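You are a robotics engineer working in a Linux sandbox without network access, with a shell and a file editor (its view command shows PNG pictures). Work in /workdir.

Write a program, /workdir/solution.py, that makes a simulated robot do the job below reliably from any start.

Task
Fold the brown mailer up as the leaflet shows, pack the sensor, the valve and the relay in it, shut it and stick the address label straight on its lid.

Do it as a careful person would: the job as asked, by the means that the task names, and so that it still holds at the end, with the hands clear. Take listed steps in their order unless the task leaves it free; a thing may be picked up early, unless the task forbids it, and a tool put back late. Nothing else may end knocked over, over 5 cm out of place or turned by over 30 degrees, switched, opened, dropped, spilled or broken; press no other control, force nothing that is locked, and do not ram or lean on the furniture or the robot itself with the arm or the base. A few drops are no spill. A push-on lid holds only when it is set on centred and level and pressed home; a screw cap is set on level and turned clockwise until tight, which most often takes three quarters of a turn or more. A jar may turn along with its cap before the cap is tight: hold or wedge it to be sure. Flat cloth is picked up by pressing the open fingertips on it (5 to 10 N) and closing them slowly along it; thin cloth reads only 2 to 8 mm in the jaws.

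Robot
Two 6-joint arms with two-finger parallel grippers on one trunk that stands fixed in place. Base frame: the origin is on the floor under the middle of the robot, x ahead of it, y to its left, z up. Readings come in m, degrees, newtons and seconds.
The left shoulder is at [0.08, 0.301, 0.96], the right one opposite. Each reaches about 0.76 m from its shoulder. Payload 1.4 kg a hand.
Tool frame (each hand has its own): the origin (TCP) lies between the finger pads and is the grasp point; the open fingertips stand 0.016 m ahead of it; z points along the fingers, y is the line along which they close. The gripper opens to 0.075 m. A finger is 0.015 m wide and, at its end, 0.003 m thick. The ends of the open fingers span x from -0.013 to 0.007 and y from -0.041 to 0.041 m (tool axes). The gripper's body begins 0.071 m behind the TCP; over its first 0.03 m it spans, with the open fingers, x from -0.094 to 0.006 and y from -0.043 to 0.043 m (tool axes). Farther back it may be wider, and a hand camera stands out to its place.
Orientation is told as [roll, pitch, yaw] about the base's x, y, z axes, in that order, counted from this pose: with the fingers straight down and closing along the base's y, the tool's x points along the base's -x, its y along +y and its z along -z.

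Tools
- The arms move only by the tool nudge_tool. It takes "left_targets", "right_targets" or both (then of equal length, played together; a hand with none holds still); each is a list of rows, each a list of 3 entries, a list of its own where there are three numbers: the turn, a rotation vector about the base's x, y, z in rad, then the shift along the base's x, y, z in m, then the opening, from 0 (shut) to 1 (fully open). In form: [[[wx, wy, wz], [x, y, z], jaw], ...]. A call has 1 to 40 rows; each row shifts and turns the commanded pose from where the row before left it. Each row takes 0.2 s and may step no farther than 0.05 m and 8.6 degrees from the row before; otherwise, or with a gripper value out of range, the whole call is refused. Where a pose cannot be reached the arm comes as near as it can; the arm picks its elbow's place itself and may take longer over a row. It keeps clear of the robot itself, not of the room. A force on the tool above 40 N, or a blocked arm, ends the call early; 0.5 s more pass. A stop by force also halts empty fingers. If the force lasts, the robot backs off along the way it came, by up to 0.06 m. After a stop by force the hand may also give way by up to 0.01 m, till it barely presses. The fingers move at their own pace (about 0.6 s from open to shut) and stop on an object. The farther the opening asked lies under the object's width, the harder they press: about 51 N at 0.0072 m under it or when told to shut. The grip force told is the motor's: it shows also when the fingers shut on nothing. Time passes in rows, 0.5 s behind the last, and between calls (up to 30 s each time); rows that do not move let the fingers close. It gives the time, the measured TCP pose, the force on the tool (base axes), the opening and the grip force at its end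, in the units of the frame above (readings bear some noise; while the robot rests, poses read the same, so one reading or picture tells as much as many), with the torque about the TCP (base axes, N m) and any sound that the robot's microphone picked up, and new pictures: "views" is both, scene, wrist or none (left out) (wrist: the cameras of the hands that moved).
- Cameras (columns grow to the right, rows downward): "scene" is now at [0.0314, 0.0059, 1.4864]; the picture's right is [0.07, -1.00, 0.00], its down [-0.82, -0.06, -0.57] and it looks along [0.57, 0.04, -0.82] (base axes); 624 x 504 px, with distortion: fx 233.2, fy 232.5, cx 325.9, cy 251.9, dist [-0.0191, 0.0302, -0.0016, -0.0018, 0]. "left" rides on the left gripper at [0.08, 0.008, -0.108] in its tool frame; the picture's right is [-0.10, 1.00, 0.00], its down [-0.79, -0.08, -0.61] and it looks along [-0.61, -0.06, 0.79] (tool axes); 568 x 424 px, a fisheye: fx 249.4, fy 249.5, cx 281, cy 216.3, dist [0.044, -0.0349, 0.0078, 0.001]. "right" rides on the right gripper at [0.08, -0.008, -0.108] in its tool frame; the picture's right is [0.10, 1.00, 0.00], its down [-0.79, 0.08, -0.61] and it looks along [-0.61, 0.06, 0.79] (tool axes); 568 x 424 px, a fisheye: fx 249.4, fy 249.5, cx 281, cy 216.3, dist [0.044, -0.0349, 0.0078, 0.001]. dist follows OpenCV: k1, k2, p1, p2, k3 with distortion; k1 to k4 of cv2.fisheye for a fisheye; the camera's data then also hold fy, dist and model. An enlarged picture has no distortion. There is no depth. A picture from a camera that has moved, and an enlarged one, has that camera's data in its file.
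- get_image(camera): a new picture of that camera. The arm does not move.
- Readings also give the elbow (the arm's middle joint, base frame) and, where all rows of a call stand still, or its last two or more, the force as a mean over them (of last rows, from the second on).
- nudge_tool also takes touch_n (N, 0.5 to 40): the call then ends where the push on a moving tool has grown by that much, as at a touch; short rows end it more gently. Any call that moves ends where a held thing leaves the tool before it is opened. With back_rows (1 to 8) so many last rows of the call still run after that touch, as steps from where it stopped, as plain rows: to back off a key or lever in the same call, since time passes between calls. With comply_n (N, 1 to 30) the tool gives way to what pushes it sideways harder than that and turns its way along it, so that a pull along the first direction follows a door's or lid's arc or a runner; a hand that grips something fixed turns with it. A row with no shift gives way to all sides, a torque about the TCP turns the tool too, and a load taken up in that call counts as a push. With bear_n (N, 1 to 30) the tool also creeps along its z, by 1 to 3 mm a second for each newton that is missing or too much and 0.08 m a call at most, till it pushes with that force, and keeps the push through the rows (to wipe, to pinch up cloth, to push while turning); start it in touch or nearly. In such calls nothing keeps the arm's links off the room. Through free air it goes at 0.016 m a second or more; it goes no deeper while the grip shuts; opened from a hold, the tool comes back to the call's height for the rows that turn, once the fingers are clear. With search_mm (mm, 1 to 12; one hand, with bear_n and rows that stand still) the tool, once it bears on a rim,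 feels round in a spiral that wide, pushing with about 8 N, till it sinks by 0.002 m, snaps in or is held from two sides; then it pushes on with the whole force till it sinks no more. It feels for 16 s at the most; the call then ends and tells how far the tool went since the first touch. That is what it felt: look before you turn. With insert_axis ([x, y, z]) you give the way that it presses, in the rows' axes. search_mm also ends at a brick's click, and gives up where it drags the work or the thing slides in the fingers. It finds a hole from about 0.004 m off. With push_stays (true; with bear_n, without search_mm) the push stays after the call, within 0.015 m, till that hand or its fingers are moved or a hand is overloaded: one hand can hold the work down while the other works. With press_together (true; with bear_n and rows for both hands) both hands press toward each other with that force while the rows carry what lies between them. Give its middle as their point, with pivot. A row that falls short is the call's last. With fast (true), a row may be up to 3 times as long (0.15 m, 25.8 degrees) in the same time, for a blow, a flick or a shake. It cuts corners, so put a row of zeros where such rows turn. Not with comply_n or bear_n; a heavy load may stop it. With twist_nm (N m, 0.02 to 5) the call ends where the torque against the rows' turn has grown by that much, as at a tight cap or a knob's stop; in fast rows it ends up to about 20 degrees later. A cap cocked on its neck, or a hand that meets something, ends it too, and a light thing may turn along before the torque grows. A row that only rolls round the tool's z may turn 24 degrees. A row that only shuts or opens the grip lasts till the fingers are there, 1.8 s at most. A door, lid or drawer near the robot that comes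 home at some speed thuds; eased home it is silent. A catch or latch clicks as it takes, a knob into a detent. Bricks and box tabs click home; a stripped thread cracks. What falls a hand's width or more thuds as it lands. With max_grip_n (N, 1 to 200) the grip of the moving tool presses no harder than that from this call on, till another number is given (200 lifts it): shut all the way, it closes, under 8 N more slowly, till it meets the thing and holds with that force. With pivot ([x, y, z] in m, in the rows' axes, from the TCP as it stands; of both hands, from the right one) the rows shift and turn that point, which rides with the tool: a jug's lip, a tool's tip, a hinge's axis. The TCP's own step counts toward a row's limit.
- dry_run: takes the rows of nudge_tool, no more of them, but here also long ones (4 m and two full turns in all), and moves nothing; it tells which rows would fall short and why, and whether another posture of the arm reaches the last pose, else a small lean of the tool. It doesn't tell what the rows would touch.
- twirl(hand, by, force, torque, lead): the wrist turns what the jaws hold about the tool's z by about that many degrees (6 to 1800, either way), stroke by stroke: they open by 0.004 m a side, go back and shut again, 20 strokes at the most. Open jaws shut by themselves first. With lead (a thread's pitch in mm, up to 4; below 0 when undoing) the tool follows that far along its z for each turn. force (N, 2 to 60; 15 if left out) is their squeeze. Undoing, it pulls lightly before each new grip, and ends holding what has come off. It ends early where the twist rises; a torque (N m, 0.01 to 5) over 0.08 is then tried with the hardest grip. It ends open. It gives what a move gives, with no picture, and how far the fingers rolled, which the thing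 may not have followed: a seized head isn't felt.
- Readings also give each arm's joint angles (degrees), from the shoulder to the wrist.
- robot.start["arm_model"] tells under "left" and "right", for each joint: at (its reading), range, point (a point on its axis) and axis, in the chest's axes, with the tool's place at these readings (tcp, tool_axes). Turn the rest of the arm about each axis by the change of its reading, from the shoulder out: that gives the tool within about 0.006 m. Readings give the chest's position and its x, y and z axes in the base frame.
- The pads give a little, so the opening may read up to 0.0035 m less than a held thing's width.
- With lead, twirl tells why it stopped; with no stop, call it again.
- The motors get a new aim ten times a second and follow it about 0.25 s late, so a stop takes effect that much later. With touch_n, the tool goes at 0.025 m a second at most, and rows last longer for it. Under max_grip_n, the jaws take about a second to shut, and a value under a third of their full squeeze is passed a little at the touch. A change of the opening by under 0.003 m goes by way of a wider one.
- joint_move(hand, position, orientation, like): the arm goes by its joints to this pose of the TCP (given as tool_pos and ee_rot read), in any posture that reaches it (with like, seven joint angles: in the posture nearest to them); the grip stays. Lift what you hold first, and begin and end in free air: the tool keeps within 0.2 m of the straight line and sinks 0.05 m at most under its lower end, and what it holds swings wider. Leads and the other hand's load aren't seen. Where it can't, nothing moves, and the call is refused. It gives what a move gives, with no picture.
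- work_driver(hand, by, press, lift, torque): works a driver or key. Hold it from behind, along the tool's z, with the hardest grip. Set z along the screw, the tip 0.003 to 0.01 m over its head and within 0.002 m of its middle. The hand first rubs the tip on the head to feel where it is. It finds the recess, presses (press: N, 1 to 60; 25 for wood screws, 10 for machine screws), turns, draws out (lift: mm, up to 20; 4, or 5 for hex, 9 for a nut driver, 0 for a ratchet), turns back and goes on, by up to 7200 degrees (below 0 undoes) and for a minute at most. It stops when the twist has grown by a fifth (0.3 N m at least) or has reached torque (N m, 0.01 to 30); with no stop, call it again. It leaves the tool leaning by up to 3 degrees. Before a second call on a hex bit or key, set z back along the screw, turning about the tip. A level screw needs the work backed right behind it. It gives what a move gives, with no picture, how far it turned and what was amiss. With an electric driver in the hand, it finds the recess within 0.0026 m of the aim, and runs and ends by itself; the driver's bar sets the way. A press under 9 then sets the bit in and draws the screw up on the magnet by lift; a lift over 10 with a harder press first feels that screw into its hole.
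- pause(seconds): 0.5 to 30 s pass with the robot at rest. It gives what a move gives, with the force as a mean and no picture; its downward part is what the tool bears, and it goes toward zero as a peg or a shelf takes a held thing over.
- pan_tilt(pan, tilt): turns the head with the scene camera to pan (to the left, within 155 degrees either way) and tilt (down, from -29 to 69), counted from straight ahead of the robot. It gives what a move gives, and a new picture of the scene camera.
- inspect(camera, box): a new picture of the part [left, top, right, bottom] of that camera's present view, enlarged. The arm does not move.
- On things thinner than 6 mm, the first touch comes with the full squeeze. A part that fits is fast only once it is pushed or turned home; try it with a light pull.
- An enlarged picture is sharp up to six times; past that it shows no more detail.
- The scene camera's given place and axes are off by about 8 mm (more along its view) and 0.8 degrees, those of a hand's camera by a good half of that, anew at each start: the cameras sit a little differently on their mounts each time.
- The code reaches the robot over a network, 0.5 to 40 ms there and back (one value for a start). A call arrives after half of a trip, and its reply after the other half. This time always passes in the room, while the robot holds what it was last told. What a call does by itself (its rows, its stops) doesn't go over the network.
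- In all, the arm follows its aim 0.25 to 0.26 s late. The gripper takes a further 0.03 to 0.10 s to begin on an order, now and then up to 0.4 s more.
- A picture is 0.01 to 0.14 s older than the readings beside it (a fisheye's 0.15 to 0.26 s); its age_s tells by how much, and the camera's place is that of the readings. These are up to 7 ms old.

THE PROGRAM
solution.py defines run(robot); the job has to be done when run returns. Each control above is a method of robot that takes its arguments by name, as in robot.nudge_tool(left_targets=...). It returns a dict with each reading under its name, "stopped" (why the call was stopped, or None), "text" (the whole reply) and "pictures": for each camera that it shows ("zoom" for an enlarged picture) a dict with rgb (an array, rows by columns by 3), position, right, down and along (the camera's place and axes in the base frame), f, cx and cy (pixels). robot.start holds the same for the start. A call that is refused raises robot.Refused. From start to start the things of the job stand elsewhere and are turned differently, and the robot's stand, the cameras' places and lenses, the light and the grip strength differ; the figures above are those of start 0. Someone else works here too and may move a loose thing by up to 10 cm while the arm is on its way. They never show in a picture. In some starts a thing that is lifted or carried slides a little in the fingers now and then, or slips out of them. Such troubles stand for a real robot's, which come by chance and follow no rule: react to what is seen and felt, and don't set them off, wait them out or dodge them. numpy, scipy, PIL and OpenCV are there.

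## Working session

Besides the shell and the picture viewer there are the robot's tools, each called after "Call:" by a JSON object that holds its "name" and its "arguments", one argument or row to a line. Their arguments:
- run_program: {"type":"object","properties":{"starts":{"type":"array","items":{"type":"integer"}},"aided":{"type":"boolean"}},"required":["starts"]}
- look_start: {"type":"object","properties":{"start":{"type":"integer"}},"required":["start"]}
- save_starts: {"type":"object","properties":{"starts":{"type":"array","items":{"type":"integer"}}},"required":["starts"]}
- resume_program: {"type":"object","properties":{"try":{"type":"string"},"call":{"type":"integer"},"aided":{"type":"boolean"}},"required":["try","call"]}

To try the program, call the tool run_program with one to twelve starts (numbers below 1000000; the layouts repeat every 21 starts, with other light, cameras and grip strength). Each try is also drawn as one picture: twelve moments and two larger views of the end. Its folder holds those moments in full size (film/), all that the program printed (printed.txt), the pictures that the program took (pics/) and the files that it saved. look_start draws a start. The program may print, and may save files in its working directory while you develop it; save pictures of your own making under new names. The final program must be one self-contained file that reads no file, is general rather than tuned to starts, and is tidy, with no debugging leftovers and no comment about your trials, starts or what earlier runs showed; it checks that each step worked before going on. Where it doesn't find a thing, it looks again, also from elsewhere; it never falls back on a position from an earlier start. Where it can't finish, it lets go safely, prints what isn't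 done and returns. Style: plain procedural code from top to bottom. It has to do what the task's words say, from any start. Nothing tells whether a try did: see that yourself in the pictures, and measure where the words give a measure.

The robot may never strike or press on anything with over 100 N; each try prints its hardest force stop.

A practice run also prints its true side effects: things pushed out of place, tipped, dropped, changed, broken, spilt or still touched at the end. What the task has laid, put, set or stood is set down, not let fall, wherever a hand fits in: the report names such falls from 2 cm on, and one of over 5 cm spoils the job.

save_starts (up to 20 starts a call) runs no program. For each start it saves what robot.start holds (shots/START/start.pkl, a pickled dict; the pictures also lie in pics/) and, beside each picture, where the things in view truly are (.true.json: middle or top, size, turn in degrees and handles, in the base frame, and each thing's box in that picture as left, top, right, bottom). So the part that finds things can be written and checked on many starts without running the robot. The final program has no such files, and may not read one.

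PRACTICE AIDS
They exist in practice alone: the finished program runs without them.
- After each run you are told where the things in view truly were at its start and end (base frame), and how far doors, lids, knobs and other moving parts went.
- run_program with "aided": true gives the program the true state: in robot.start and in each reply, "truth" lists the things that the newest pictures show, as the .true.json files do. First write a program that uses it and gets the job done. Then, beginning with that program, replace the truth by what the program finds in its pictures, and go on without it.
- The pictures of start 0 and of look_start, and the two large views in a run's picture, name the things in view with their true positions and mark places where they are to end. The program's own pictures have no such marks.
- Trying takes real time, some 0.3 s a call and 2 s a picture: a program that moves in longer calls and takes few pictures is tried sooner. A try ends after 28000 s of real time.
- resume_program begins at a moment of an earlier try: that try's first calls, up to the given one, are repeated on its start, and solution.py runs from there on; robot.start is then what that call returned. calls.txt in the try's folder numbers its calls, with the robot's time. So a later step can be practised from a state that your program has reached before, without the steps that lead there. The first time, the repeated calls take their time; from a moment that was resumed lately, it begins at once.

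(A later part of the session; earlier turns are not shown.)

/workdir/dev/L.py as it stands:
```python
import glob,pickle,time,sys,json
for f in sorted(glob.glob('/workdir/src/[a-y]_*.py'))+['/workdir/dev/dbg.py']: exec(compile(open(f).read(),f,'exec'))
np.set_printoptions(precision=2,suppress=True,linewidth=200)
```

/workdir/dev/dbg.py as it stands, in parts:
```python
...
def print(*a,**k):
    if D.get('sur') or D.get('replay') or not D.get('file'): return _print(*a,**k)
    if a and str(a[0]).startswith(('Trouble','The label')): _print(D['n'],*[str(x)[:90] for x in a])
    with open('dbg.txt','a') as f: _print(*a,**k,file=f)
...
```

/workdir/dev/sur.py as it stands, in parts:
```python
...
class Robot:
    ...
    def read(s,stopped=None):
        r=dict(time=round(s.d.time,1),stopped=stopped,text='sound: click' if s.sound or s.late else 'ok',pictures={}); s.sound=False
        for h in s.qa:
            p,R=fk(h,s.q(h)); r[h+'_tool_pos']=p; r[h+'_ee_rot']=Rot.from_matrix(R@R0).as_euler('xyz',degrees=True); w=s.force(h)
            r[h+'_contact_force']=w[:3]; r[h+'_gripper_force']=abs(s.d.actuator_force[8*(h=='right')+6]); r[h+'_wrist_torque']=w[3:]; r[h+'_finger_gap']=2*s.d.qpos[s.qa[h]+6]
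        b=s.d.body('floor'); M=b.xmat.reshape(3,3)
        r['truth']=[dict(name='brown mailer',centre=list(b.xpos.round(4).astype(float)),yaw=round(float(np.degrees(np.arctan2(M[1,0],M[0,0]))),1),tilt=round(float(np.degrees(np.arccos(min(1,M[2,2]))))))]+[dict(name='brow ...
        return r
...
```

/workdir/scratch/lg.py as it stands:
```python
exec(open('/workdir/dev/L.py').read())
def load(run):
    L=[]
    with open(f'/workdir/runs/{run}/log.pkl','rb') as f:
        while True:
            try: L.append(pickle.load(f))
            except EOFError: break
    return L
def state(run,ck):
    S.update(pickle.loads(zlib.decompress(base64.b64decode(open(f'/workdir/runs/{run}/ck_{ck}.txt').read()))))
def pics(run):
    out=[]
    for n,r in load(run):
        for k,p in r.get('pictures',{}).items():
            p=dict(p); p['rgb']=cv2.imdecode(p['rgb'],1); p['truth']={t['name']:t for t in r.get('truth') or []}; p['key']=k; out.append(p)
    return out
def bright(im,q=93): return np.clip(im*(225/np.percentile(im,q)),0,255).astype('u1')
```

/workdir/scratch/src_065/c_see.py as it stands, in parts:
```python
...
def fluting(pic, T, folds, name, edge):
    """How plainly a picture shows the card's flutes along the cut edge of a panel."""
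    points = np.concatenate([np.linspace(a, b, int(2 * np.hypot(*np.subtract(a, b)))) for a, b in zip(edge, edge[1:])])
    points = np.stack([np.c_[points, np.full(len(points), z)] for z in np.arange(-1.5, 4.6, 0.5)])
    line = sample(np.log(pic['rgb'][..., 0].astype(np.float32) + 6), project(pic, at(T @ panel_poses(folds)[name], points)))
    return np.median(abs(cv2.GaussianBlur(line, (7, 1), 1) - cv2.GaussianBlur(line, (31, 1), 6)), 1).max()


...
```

```bash
cd /workdir; cat > scratch/t.py <<'E'
exec(open('/workdir/scratch/lg.py').read())
for d in sorted(glob.glob('runs/06[3-5]_*')):
    try: t=open(d+'/dbg.txt').read()
    except: continue
    o=[]
    for m in re.finditer(r'\] lid [0-9].*\n(?:.*!.*\n)*\[(\d+)\] look left(.*)',t):
        v={k:int(x) for k,x in re.findall(r'(\w+)=(-?\d+)',m[2])}
        _,_,f=pickle.load(open(d+'/o%03d.pkl'%int(m[1]),'rb'))
        o.append('%d->%.0f'%(v.get('lid',0)+v.get('back',85)-90,f['lid']+f['back']-90))
    if o: print(d[5:],*o,end=' | ')
E
python3 scratch/t.py; cat > scratch/evfront.py <<'E'
exec(open('/workdir/scratch/lg.py').read())
for d in sorted(glob.glob('runs/06[2-5]_*')):
    try: t=open(d+'/dbg.txt').read()
    except: continue
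    m=re.search(r"\[(\d+)\] look .*'front_earL'.*\n",t)
    if not m: continue
    pic,T,f=pickle.load(open(d+'/o%03d.pkl'%int(m[1]),'rb'))
    tr=re.search(r' front=(\d+)',t[m.start():]); mx=re.search(r'\] 178.*front=(\d+)',t)
    sc=[(min(fluting(pic,T,{**f,'front':a},'front',[(15*s,-124),(85*s,-124)]) for s in (1,-1)),a) for a in range(50,101)]
    b=max(sc); print(d[5:],'max',mx and mx[1],'true',tr and tr[1],'look %.0f'%f['front'],'flute %.2f %d'%b,'other %.2f'%max(s for s,a in sc if abs(a-b[1])>7), [a for s,a in sc if s>0.85*b[0]])
E
echo; python3 scratch/evfront.py
```

```text
064_start0 92->87 92->87 | 064_start12 92->86 92->87 | 064_start13 65->67 65->67 63->65 63->65 66->67 | 064_start14 82->82 82->83 85->86 90->88 | 064_start2 90->88 87->88 87->87 90->87 90->87 89->88 | 064_start3 80->81 80->81 83->84 83->84 84->85 85->87 85->86 90->88 90->88 90->88 | 064_start5 89->88 92->88 | 064_start7 85->86 89->89 | 065_start10 92->88 92->88 | 065_start13 83->85 84->85 | 065_start15 92->88 92->88 92->88 | 065_start16 92->88 92->88 | 065_start18 92->87 92->87 | 065_start3 92->90 92->88 | 065_start6 92->88 92->88 | 065_start8 91->88 90->88 | 
064_start0 max 162 true 87 look 86 flute 0.50 88 other 0.02 [84, 85, 86, 87, 88, 89]
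064_start10 max 155 true 86 look 83 flute 0.26 85 other 0.01 [83, 84, 85, 86, 87]
064_start12 max 154 true 85 look 84 flute 0.20 85 other 0.01 [82, 83, 84, 85, 86]
064_start13 max 162 true 88 look 86 flute 0.43 87 other 0.01 [85, 86, 87, 88, 89]
064_start14 max 162 true 87 look 85 flute 0.31 88 other 0.01 [84, 85, 86, 87, 88, 89]
064_start15 max 162 true 87 look 86 flute 0.33 84 other 0.01 [84, 85, 86, 87, 88, 89]
064_start2 max 162 true 88 look 86 flute 0.23 85 other 0.01 [84, 85, 86, 87, 88, 89]
064_start3 max 162 true 87 look 85 flute 0.27 84 other 0.01 [84, 85, 86, 87, 88, 89]
064_start4 max 154 true 85 look 83 flute 0.46 86 other 0.02 [81, 82, 83, 84, 85, 86]
064_start5 max 162 true 88 look 86 flute 0.33 87 other 0.02 [84, 85, 86, 87, 88, 89]
064_start7 max 162 true 87 look 85 flute 0.53 86 other 0.01 [83, 85, 86, 87, 88]
065_start10 max 155 true 85 look 83 flute 0.29 85 other 0.01 [83, 84, 85, 86, 87]
065_start13 max 162 true 88 look 86 flute 0.33 85 other 0.01 [84, 85, 86, 87, 88, 89, 90]
065_start15 max 161 true 87 look 86 flute 0.32 86 other 0.01 [84, 85, 86, 87, 88]
065_start16 max 162 true 87 look 85 flute 0.51 86 other 0.01 [84, 85, 86, 87, 88]
065_start18 max 161 true 86 look 85 flute 0.44 84 other 0.02 [82, 83, 84, 85, 86, 87]
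065_start2 max 162 true 88 look 86 flute 0.22 85 other 0.02 [85, 86, 87, 88, 89, 90]
065_start3 max 162 true 87 look 85 flute 0.29 87 other 0.02 [85, 86, 87, 88, 89]
065_start4 max 148 true 82 look 87 flute 0.48 79 other 0.02 [78, 79, 80, 81, 82, 83]
065_start6 max 162 true 88 look 86 flute 0.27 90 other 0.01 [85, 86, 87, 88, 89, 90]
065_start8 max 162 true 87 look 86 flute 0.33 88 other 0.01 [84, 85, 86, 87, 88]
```

```bash
cd /workdir; ls; wc -l src/*.py; cat dev/mk.sh; cat dev/e32.py; cat src/j_job.py
```

```text
__pycache__
dev
pics
runs
scratch
shots
solution.py
src
start0
   115 src/a_base.py
    97 src/b_model.py
   190 src/c_see.py
   228 src/d_move.py
   204 src/e_find.py
   334 src/f_fold.py
   487 src/g_parts.py
   202 src/h_lid.py
   196 src/i_label.py
   171 src/j_job.py
  2224 total
#!/bin/bash
# mk.sh prog.py [run:checkpoint ...]
cd /workdir; cat src/[a-y]_*.py dev/dbg.py $1 > solution.py; shift
python3 - "$@" >> solution.py <<'P'
import sys,pickle,zlib,base64
out={}
for a in sys.argv[1:]:
    run,ck=a.split(':'); t=open(f'runs/{run}/ck_{ck}.txt').read(); n=int(open(f'runs/{run}/ck_{ck}.n').read())
    out[pickle.loads(zlib.decompress(base64.b64decode(t)))['reply']['time']]=(t,n); print(run,'call',n,file=sys.stderr)
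print('STATE=',out or None)
P
python3 -m py_compile solution.py
def run(robot):
    D['file']=True
    if STATE: restore(robot)
    else: begin(robot); S['step']=0
    while S['step']<len(STEPS):
        what,*a=STEPS[S['step']]
        if not attempt(*a):
            _print('FAILED in',what,'call',D['n'])
            try: withdraw()
            except Exception: print(traceback.format_exc())
            return
        S['step']+=1; checkpoint('%02d'%S['step']); print('   done:',what)
        if S['step']==globals().get('UNTIL'): break
# ---------------------------------------------------------------- the job

def survey():
    travel(**{h: [aside(h)] for h in SIDE})
    calibrate(*find_mailer())
    S['view'] = picture('scene')
    look(moved=3, half=330)
    find_table()
    S['parts'] = {}
    find_parts(*PARTS)
    map_room(S['parts'].values())


def fold_back_ear(h):
    crease_back_ear(h)
    check(**{'back_ear' + LETTER[h]: 35})
    require(fold('back_ear' + LETTER[h]) > 70, 'a back ear does not stay up')


def fold_front_wall():
    if fold('front') < 6:
        start_front_crease()
        check(front=4)
        require(fold('front') > 5, 'the front wall does not stay off the table')
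    crease_front()
    check(front=8, front_earL=15, front_earR=15)
    require(fold('front') > 72, 'the front wall does not stay up')


def fold_front_ear(h):
    if see_front_ear(h) < 75:
        crease_front_ear(h)
        check(front=3)
    require(see_front_ear(h) >= 75, 'a front ear does not stay in')


def first_hand():
    return 'right' if S['place'][1, 3] > 35 else 'left'


def raise_first_flap():
    h = first_hand()
    crease_side(h)
    lift(**{h: OPEN, OTHER[h]: 36})
    check(**{'outer' + LETTER[h]: 18})
    require(fold('outer' + LETTER[h]) > 28, 'a side flap does not stay up')


def fold_side(first):
    h = first_hand() if first else OTHER[first_hand()]
    if fold('top' + LETTER[h]) == 0:
        S['clicks'] = 0
        roll_side(h, raise_back(OTHER[h]) if first else crease_side(h))
    check(10, back=4, lid=3)
    if S['clicks'] < 2 and not flap_shows(h):
        press_side(h)
        check(back=3, lid=3)
    require(not flap_shows(h), 'a side wall does not stay down')


def place_box():
    S['place'] = S['later']
    drag_box(S['place'])


def fold_wings():
    turn_wings()
    check(10, lid=4, wingL=15, wingR=15)
    require(min(fold('wingL'), fold('wingR')) > 35, 'a wing does not stay in')


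def fold_wing(h):
    flatten_wing(h)
    check(10, lid=4, **{'wing' + LETTER[h]: 15})
    require(fold('wing' + LETTER[h]) > 80, 'a wing does not stay square to the lid')


def fold_tuck():
    hold = hold_rim()
    turn_tuck(hold)
    tip_lid(hold)
    check(12, back=3, lid=6, tuck=6)
    require(fold('tuck') > 35, 'the tuck flap does not stay bent')


def shut_lid():
    hold = hold_rim()
    if lid_angle() < 68:
        tuck_in(hold)
    else:
        travel(left=[shifted(on_lid(lid_angle(), -10, 0, 66), [-20, 0, 60], jaw=66)])
    press_lid(hold)
    see_lid()
    require(lid_angle() > SHUT, 'the lid does not stay shut')


def stick_label():
    if S['pinch']:
        lay_label()
    press_label()


# Each step: what it does, its function and arguments, and the folds that are unsure when it has failed.
STEPS = (('finding the things', survey, [], []),
         ('placing the blank', place_blank, [], []),
         ('the left back ear', fold_back_ear, ['left'], ['back_earL']),
         ('the front wall', fold_front_wall, [], ['front', 'front_earL', 'front_earR']),
         ('the right back ear', fold_back_ear, ['right'], ['back_earR']),
         ('the left front ear', fold_front_ear, ['left'], []),
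         ('the right front ear', fold_front_ear, ['right'], []),
         ('the first side flap', raise_first_flap, [], ['outerL', 'outerR']),
         ('the first side wall', fold_side, [True], ['back']),
         ('the second side wall', fold_side, [False], ['back']),
         ('placing the box', place_box, [], []),
         *[('packing the ' + name, pack, [name], []) for name in SLOTS],
         ('placing the packed box', place_box, [], []),
         ('the wings', fold_wings, [], ['lid', 'wingL', 'wingR']),
         ('the left wing', fold_wing, ['left'], ['wingL']),
         ('the right wing', fold_wing, ['right'], ['wingR']),
         ('the tuck flap', fold_tuck, [], ['lid', 'tuck']),
         ('shutting the lid', shut_lid, [], []),
         ('taking the label', take_label, [], []),
         ('sticking the label on', stick_label, [], []))


def withdraw():
    """Puts a carried part back, lets go of the card and parks the hands; the label stays between the fingers."""
    for h in SIDE:
        S[h].update(trim=np.zeros(6), local=np.zeros(6))
        S[h]['way'] = way(tool_pose(h))
    if S['carried'] and gap(S['carried'][0]) > 10:
        h, part, slant = S['carried']
        move(step=15, **{h: [shifted(S[h]['way'], max(0, 100 - where(h)[2]) * Z), gripping(part, slant, 90)]})
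        lower(h, part, slant)
    ways = {}
    for h in SIDE:
        w = {**S[h]['way'], 'jaw': 0 if h == 'right' and S['pinch'] else min(gap(h) + 18, OPEN)}
        up = np.clip(220 - where(h)[2], 0, 120)
        ways[h] = [w] * 3 + [backed(w, up / 4), shifted(backed(w, up / 4), [-up / 3 * SIDE[h], 0, up])]
    move(step=15, **ways)
    travel(**{h: [parked(h) | {'jaw': None}] for h in SIDE})


def look_anew(unsure):
    """Finds the mailer and its unsure folds again, and brings it back to its place."""
    if fold('lid') > 15 and not unsure:
        look(moved=15, unsure={'lid': 10}, needed=False)
        see_lid()
    elif S['place'] is not None:
        check(15, **dict.fromkeys(unsure, 35))
        if apart(S['box'], S['place']) > 45 and fold('front') > 70:
            drag_box(S['place'])
        elif apart(S['box'], S['place']) > 45 and S['folds']:
            slide_to(station(S['place']), 1)


def attempt(step, arguments, unsure):
    """Does a step, three times at the most; tells whether it worked."""
    for again in (False, True, True):
        try:
            if again:
                withdraw()
                look_anew(unsure)
            step(*arguments)
            return True
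        except Exception as trouble:
            debug(traceback.format_exc())
            print('Trouble:', trouble)
    return False
```

```bash
cd /workdir; cat src/a_base.py src/b_model.py src/c_see.py
```

```text
import itertools
import re

import numpy as np
import cv2
from scipy.optimize import least_squares
from scipy.spatial.transform import Rotation

# Lengths are in mm, angles in degrees, forces in N. A pose is a 4 x 4 matrix.

TABLE = 740.0
SIDE = {'left': 1, 'right': -1}
S = {}


# ---------------------------------------------------------------- geometry

def sin(a):
    return np.sin(np.radians(a))


def cos(a):
    return np.cos(np.radians(a))


def unit(v):
    v = np.asarray(v, float)
    return v / (np.linalg.norm(v, axis=-1, keepdims=True) + 1e-12)


def shift(*p):
    T = np.eye(4)
    T[:3, 3] = np.ravel(p)
    return T


def turn(axis, angle, about=(0, 0, 0)):
    """The pose that turns by angle round the axis through a point."""
    T = np.eye(4)
    T[:3, :3] = cv2.Rodrigues(unit(axis) * np.radians(angle))[0]
    T[:3, 3] = about - T[:3, :3] @ about
    return T


def twist(v):
    """The pose made of a shift v[:3] and a rotation vector v[3:]."""
    return shift(v[:3]) @ turn(v[3:], np.linalg.norm(v[3:]))


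def rotvec(T):
    return np.degrees(Rotation.from_matrix(T[:3, :3]).as_rotvec())


def inv(T):
    return np.linalg.inv(T)


def at(T, p):
    return np.asarray(p, float) @ T[:3, :3].T + T[:3, 3]


def flat_pose(x, y, yaw, z=TABLE):
    return shift(x, y, z) @ turn(Z, yaw)


def heading(T):
    return np.degrees(np.arctan2(T[1, 0], T[0, 0]))


def wrap(a, period=360):
    return (a + period / 2) % period - period / 2


X, Y, Z = np.eye(3)
DOWN = np.diag([-1.0, 1, -1, 1])


# ---------------------------------------------------------------- the arms' joints

def chain(h, q):
    """A point on each joint's axis, the axes, and the tool's pose."""
    s = SIDE[h]
    base = shift(60, 300 * s, 960) @ turn(Z, -s * q[0])
    upper = base @ shift(20, 0, 0) @ turn(Y, q[1])
    fore = upper @ shift(0, 0, 264) @ turn(Y, q[2] - 90)
    wrist = fore @ shift(245, 0, 60) @ turn(Y, q[3] - 90)
    hand = wrist @ shift(0, 0, -74) @ turn(X, s * (q[4] - 90)) @ turn(Z, s * q[5]) @ DOWN
    points = np.array([T[:3, 3] for T in (base, upper, fore, wrist, hand, hand)])
    axes = np.array([-s * Z, base[:3, 1], base[:3, 1], base[:3, 1], s * wrist[:3, 0], -s * hand[:3, 2]])
    return points, axes, hand @ shift(44, 0, 166.3)


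def forward(h, q):
    return chain(h, q)[2]


def joints_for(h, T):
    s = SIDE[h]
    w = at(T, [-44, 0, -166.3]) - [60, 300 * s, 960]
    yaw = np.degrees(np.arctan2(w[1], w[0]))
    pitch, roll, spin = Rotation.from_matrix((turn(Z, -yaw) @ T @ DOWN)[:3, :3]).as_euler('YXZ', degrees=True)
    v = np.array([np.hypot(w[0], w[1]) - 20 + 74 * sin(pitch), w[2] + 74 * cos(pitch)])
    fore = np.hypot(245, 60)
    bend = np.degrees(np.arccos(np.clip((v @ v - 264 ** 2 - fore ** 2) / (2 * 264 * fore), -1, 1)))
    q2 = np.degrees(np.arctan2(v[0], v[1]) - np.arctan2(fore * sin(bend), 264 + fore * cos(bend)))
    q3 = bend + np.degrees(np.arctan2(60, 245))
    return np.array([-s * yaw, q2, q3, pitch + 180 - q2 - q3, s * roll + 90, s * spin])


def read_pose(h, reply):
    T = shift(1000 * np.array(reply[h + '_tool_pos']))
    T[:3, :3] = Rotation.from_euler('xyz', reply[h + '_ee_rot'], degrees=True).as_matrix()
    return T @ DOWN


# ---------------------------------------------------------------- the mailer
# Its own axes: the origin is under the middle of the floor, x runs along the front wall, y toward the lid.

CARD = 3.0


def mirrored(half):
    return half + [(-x, y) for x, y in half[::-1]]


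def make_panels():
    """For each panel: its parent, a point of its crease, the crease's direction, and its outline in the flat blank."""
    notch = [(11 * cos(a), -124 + 11 * sin(a)) for a in (0, 25, 50, 75)]
    ear = [(90, 62.5), (141, 62.5), (144, 66), (144, 107), (120, 120.5), (90, 120.5)]
    wing = [(82.7, 126), (95, 128), (108, 136), (123, 153), (138, 176), (138, 214.5), (82.7, 233)]
    panels = {
        'floor': (None, (0, 0), X, mirrored([(93, -59), (93, 59)])),
        'front': ('floor', (0, -59), -X, mirrored([(90, -59), (90, -124)] + notch)),
        'back': ('floor', (0, 59), X, mirrored([(90, 59), (90, 124)])),
        'lid': ('back', (0, 124), X, mirrored([(82.7, 124), (82.7, 239)])),
        'tuck': ('lid', (0, 239), X, mirrored([(77.5, 239), (77.5, 281), (72, 294), (60, 299)]))}
    for s, n in ((-1, 'L'), (1, 'R')):
        for name, parent, x, outline in (
                ('front_ear', 'front', 90, [(x, -y) for x, y in ear]),
                ('back_ear', 'back', 90, ear),
                ('wing', 'lid', 82.7, wing),
                ('outer', 'floor', 93, [(93, -59), (99, -60.5), (158.5, -60.5), (158.5, 60.5), (99, 60.5), (93, 59)]),
                ('top', 'outer' + n, 158.5, [(158.5, -56.5), (165, -56.5), (165, 56.5), (158.5, 56.5)]),
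                ('inner', 'top' + n, 165, [(165, -56.5), (227.7, -53.7), (227.7, -43), (230.5, -43), (230.5, -20),
                                          (227.7, -20), (227.7, 20), (230.5, 20), (230.5, 43), (227.7, 43),
                                          (227.7, 53.7), (165, 56.5)])):
            panels[name + n] = (parent, (s * x, 0), -s * Y, [(s * x, y) for x, y in outline])
    return panels


PANELS = make_panels()


def panel_poses(folds):
    """Where the folds take each panel of the flat blank."""
    poses = {None: np.eye(4)}
    for name, (parent, point, axis, _) in PANELS.items():
        poses[name] = poses[parent] @ turn(axis, folds.get(name, 0), np.array([*point, CARD / 2]))
    return poses


def make_rims():
    """Points along the outline of both faces of each panel, with the outline's direction."""
    rims = {}
    for name, (_, _, _, outline) in PANELS.items():
        corners = np.array(outline, float)
        points, ways = [], []
        for a, b in zip(corners, np.roll(corners, -1, 0)):
            n = int(np.linalg.norm(b - a) / 4) + 1
            points += [a + (b - a) * k / n for k in range(n)]
            ways += [unit(b - a) * (k > 0) for k in range(n)]
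        rims[name] = (np.array([[(*p, z) for p in points] for z in (0, CARD)]), np.array([(*w, 0) for w in ways]))
    return rims


def make_lines():
    """The dark lines on the inner face (creases, cuts and slots): their panel, the folds that spoil them, and points."""
    lines = [('floor', ['front'], (-85, -59), (85, -59)), ('floor', ['back'], (-85, 59), (85, 59)),
             ('back', ['lid'], (-78, 124), (78, 124)), ('lid', ['tuck'], (-73, 239), (73, 239))]
    for s, n in ((-1, 'L'), (1, 'R')):
        lines.append(('lid', ['wing' + n], (82.7 * s, 132), (82.7 * s, 228)))
        for t, wall in ((-1, 'front'), (1, 'back')):
            lines += [('floor', ['outer' + n], (86.7 * s, 22 * t), (86.7 * s, 41 * t)),
                      (wall, [wall + '_ear' + n], (90 * s, 67 * t), (90 * s, 117 * t)),
                      ('floor', [wall, wall + '_ear' + n, 'outer' + n], (100 * s, 61.5 * t), (138 * s, 61.5 * t))]
    return [(panel, spoil, np.linspace((*a, CARD), (*b, CARD), int(np.hypot(*np.subtract(a, b)) / 4)))
            for panel, spoil, a, b in lines]


def make_flat():
    """The flat blank as a picture of panel numbers, 1 mm a pixel, with its origin at (250, 150)."""
    flat = np.zeros((470, 500), np.float32)
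    for i, (_, _, _, outline) in enumerate(PANELS.values()):
        cv2.fillPoly(flat, [np.round(np.add(outline, (250, 150))).astype(np.int32)], i + 1)
    return flat


RIMS, LINES, FLAT = make_rims(), make_lines(), make_flat()


def hidden(points, eye, poses):
    """Which points a panel hides from the eye; all in the mailer's axes."""
    covered = np.zeros(len(points), bool)
    for i, name in enumerate(PANELS):
        T = shift(0, 0, -CARD / 2) @ inv(poses[name])
        p, e = at(T, points), at(T, eye)
        crossing = p + (e - p) * (p[:, 2:] / (p[:, 2:] - e[2] + 1e-9))
        u, v = np.clip(crossing[:, :2] + (250, 150), 0, (499, 469)).round().astype(int).T
        covered |= (p[:, 2] * e[2] < 0) & (abs(p[:, 2]) > 2.5) & (FLAT[v, u] == i + 1)
    return covered


# ---------------------------------------------------------------- pictures

def camera_pose(pic):
    T = shift(1000 * np.array(pic['position']))
    u, _, v = np.linalg.svd(np.column_stack([pic['right'], pic['down'], pic['along']]))
    T[:3, :3] = u @ v
    return T


def project(pic, p):
    """Pixels of points given in the camera's axes."""
    x, y, z = np.moveaxis(p, -1, 0)
    k = pic.get('dist')
    if 'fish' in str(pic.get('model')):
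        r = np.hypot(x, y) + 1e-9
        t = np.minimum(np.arctan2(r, z), 1.6)
        g = t * (1 + k[0] * t ** 2 + k[1] * t ** 4 + k[2] * t ** 6 + k[3] * t ** 8) / r
        x, y = x * g, y * g
    else:
        x, y = x / np.maximum(z, 1), y / np.maximum(z, 1)
        if k is not None:
            r = np.minimum(x * x + y * y, 4)
            g = 1 + k[0] * r + k[1] * r * r
            x, y = x * g + 2 * k[2] * x * y + k[3] * (r + 2 * x * x), y * g + k[2] * (r + 2 * y * y) + 2 * k[3] * x * y
    return np.stack([pic['cx'] + pic['f'] * x, pic['cy'] + pic.get('fy', pic['f']) * y], -1)


def sample(image, px):
    return cv2.remap(image, px.astype(np.float32), None, cv2.INTER_LINEAR, borderValue=0)


def prepare(pic):
    """Adds to a picture how brown each pixel is, how much like the table, and where it shows anything."""
    rgb = pic['rgb'].astype(np.float32)
    red, green, blue = np.moveaxis(cv2.GaussianBlur(rgb, (0, 0), 0.8) + 4, -1, 0)
    warm, mid = np.log(red / blue), np.log(green / blue)
    valid = np.ones(warm.shape, np.uint8)
    if 'fish' in str(pic.get('model')):
        valid[:] = 0
        cv2.circle(valid, (int(pic['cx']), int(pic['cy'])), 268, 1, -1)
    grey = (valid > 0) & (blue > 50) & (warm < 0.1) & (warm > -0.45)
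    if grey.any():
        warm, mid = warm - np.median(warm[grey]), mid - np.median(mid[grey])
    pic['brown'] = ((warm > 0.3) & (warm < 1.15) & (mid > 0.42 * warm) & (mid < 0.8 * warm)).astype(np.float32)
    ratio = np.median((blue / red)[pic['brown'] > 0]) if pic['brown'].any() else 0.55
    pic['pale'] = rgb[..., 2] - 0.8 * ratio * rgb[..., 0]
    pic['red'] = cv2.GaussianBlur(rgb[..., 0] - 0.4 * rgb[..., 2], (0, 0), 1)
    pic['warm'], pic['valid'] = warm, cv2.erode(valid, np.ones((5, 5), np.uint8), borderValue=0)
    return pic


def mailer_mask(pic, T, poses, scale=1):
    """The pixels that the mailer covers, with T leading from its axes to the camera's."""
    mask = np.zeros(np.multiply(pic['valid'].shape, scale), np.uint8)
    for name, (points, _) in RIMS.items():
        px = np.clip(project(pic, at(T @ poses[name], np.concatenate([points, points.mean(0)[None]]))), -3000, 3000)
        for face in ((px + 0.5) * scale - 0.5) * 8:
            cv2.fillPoly(mask, [face.astype(np.int32)], 1, shift=3)
    return mask


def match_outline(pic, T, folds, reach):
    """Pairs points of the mailer's outline with the nearest border between card and background in the picture."""
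    poses = panel_poses(folds)
    mask = mailer_mask(pic, T, poses, 2).astype(np.float32)
    names, points, px, normal = [], [], [], []
    for name, (rim, way) in RIMS.items():
        p = project(pic, at(T @ poses[name], rim))
        n = unit(project(pic, at(T @ poses[name], rim + way)) - p)[..., ::-1] * [1, -1]
        plus, minus = (sample(mask, (p + k * n) * 2 + 0.5) for k in (2.5, -2.5))
        n = n * np.sign(minus - plus)[..., None]
        outer = (np.sum((p - p[::-1]) * n, -1) > 0) & (abs(minus - plus) > 0.9)
        outer &= sample(mask, (p + 7 * n) * 2 + 0.5) < 0.1
        names += [name] * outer.sum()
        points.append(rim[outer]), px.append(p[outer]), normal.append(n[outer])
    names, points, px, normal = np.array(names), np.vstack(points), np.vstack(px), np.vstack(normal)
    if len(px) == 0:
        return names, points, px, normal, 0
    steps = np.arange(-reach - 6, reach + 6.1, 0.5)
    line = px[:, None] + steps[:, None] * normal[:, None]
    pale, brown, valid = (sample(pic[k].astype(np.float32), line) for k in ('pale', 'brown', 'valid'))
    i = np.arange(12, len(steps) - 12)
    rise = (pale[:, i + 2] - pale[:, i - 2]) / (pale[:, i + 5] + 10).clip(10)
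    good = (brown[:, i - 12] > 0.5) & (brown[:, i + 7] < 0.5) & (brown[:, i + 12] < 0.5) & (valid[:, i + 5] * valid[:, i - 12] > 0.9)
    rise = np.where(good & (rise > 0.1), pale[:, i + 2] - pale[:, i - 2], 0)
    best = np.argmax(rise / (1 + (steps[i] / reach) ** 2), 1)
    rows = np.arange(len(px))
    found = (rise[rows, best] > 0) & (best > 0) & (best < len(i) - 1)
    near = i[best][:, None] + np.arange(-3, 4)
    slope = (pale[rows[:, None], near + 1] - pale[rows[:, None], near - 1]).clip(1e-3) ** 2
    offset = (steps[near] * slope).sum(1) / slope.sum(1)
    seen = int(((valid[:, len(steps) // 2] > 0.9) & (brown[:, len(steps) // 2 - 12] > 0.5)).sum())
    return names[found], points[found], (px + offset[:, None] * normal)[found], normal[found], seen


def match_lines(pic, T, folds, reach):
    """Pairs points of the creases, cuts and slots in view with the nearest dark lines in the picture."""
    poses = panel_poses(folds)
    lines = [line for line in LINES if all(abs(folds.get(name, 0)) < 8 for name in line[1])]
    if not lines:
        return np.array([], str), np.zeros((0, 3)), np.zeros((0, 2)), np.zeros((0, 2)), 0
    names = np.array([panel for panel, _, p in lines for _ in p])
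    points = np.vstack([p for _, _, p in lines])
    here, along, across = (np.vstack([at(poses[panel], p + unit(p[1] - p[0]) @ R) for panel, _, p in lines])
                           for R in (np.zeros((3, 3)), np.eye(3), turn(Z, 90)[:3, :3]))
    px, along, across = (project(pic, at(T, p)) for p in (here, along, across))
    along = unit(along - px)
    normal = along[:, ::-1] * [1, -1]
    scale = abs(np.sum((across - px) * normal, 1))
    steps = np.arange(-reach - 1, reach + 1.1, 0.5)
    line = px[:, None] + steps[:, None] * normal[:, None]
    flank = (np.maximum(3, 5 * scale)[:, None] * normal)[:, None]
    middle, one, other = (sum(sample(pic['red'], line + k * flank + j * along[:, None]) for j in (-2, 0, 2)) for k in (0, 1, -1))
    clear = np.min([sample(pic['brown'] * pic['valid'], line + k * flank) for k in (1.3, -1.3)], 0) > 0.9
    depth = np.where(clear, 1 - middle / np.minimum(one, other).clip(10), 0)
    best = np.argmax(depth / (1 + (steps / reach) ** 2), 1)
    deepest = depth[np.arange(len(px)), best]
    weight = (depth - 0.5 * deepest[:, None]).clip(0) * (abs(steps - steps[best, None]) < 2 + 3 * scale[:, None])
    offset = weight @ steps / (weight.sum(1) + 1e-9)
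    seen = clear[:, len(steps) // 2] & (scale > 0.5) & ~hidden(here, inv(T)[:3, 3], poses)
    found = seen & (deepest > 0.05) & (best > 0) & (best < len(steps) - 1)
    return names[found], points[found], (px + offset[:, None] * normal)[found], normal[found], int(seen.sum())


def match(pic, T, folds, reach):
    edges, lines = match_outline(pic, T, folds, reach), match_lines(pic, T, folds, min(reach, 10))
    if reach > 12:
        return edges
    return (*[np.concatenate(pair) for pair in zip(edges[:4], lines[:4])], edges[4] + lines[4])


def outline_misses(pic, T, folds, pairs):
    names, points, px, normal, _ = pairs
    poses = panel_poses(folds)
    moved = np.empty_like(points)
    for name in set(names):
        moved[names == name] = at(poses[name], points[names == name])
    return np.sum((project(pic, at(T, moved)) - px) * normal, 1)


def fluting(pic, T, folds, name, edge):
    """How plainly a picture shows the card's flutes along the cut edge of a panel."""
    points = np.concatenate([np.linspace(a, b, int(2 * np.hypot(*np.subtract(a, b)))) for a, b in zip(edge, edge[1:])])
    points = np.stack([np.c_[points, np.full(len(points), z)] for z in np.arange(-1.5, 4.6, 0.5)])
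    line = sample(np.log(pic['rgb'][..., 0].astype(np.float32) + 6), project(pic, at(T @ panel_poses(folds)[name], points)))
    return np.median(abs(cv2.GaussianBlur(line, (7, 1), 1) - cv2.GaussianBlur(line, (31, 1), 6)), 1).max()


def fit_shape(pic, explain, spread):
    """Finds rough numbers v, within three times their spread, for which the mailer covers the brown of a picture."""
    worth = pic['brown'] - 0.4

    def score(v):
        (T,), folds = explain(v)
        return (mailer_mask(pic, T, panel_poses(folds)) * worth).sum() - 30 * np.sum((v / spread) ** 2)

    v = np.zeros(len(spread))
    for size in (1, 0.5, 0.25, 0.12):
        for step in size * np.diag(spread)[spread > 1.9]:
            v = max((v + k * step for k in (0, 1, -1, 2, -2)), key=score)
    return v


def fit_outline(pics, explain, spread, reaches, start=0):
    """Finds the numbers v, each about as large as its spread, for which explain(v) lays the mailer on the pictures.

    explain gives the mailer's pose in each camera, and its folds. Returned are v and the share of the
    outline in view that fits.
    """
    spread = np.asarray(spread, float)
    v = np.zeros(len(spread)) + start

    def misses(v):
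        poses, folds = explain(v)
        return np.concatenate([outline_misses(p, T, folds, m) for p, T, m in zip(pics, poses, matches)])

    for reach in reaches:
        poses, folds = explain(v)
        matches = [match(p, T, folds, reach) for p, T in zip(pics, poses)]
        miss = misses(v)
        J = np.column_stack([(misses(v + 0.05 * e) - miss) / 0.05 for e in np.eye(len(v))])
        step = np.zeros(len(v))
        for width in reach * np.array([1, 0.6, 0.4, 0.3, 0.25, 0.25]):
            weight = 1 / (1 + ((miss + J @ step) / width) ** 2) ** 2 / (4 * width) ** 2
            information = J.T @ (J * weight[:, None])
            step = -np.linalg.solve(information + np.diag(spread ** -2), J.T @ (weight * miss) + v / spread ** 2)
        v = v + step
    return v, (abs(misses(v)) < 1.3).sum() / max(sum(m[4] for m in matches), 100)
```

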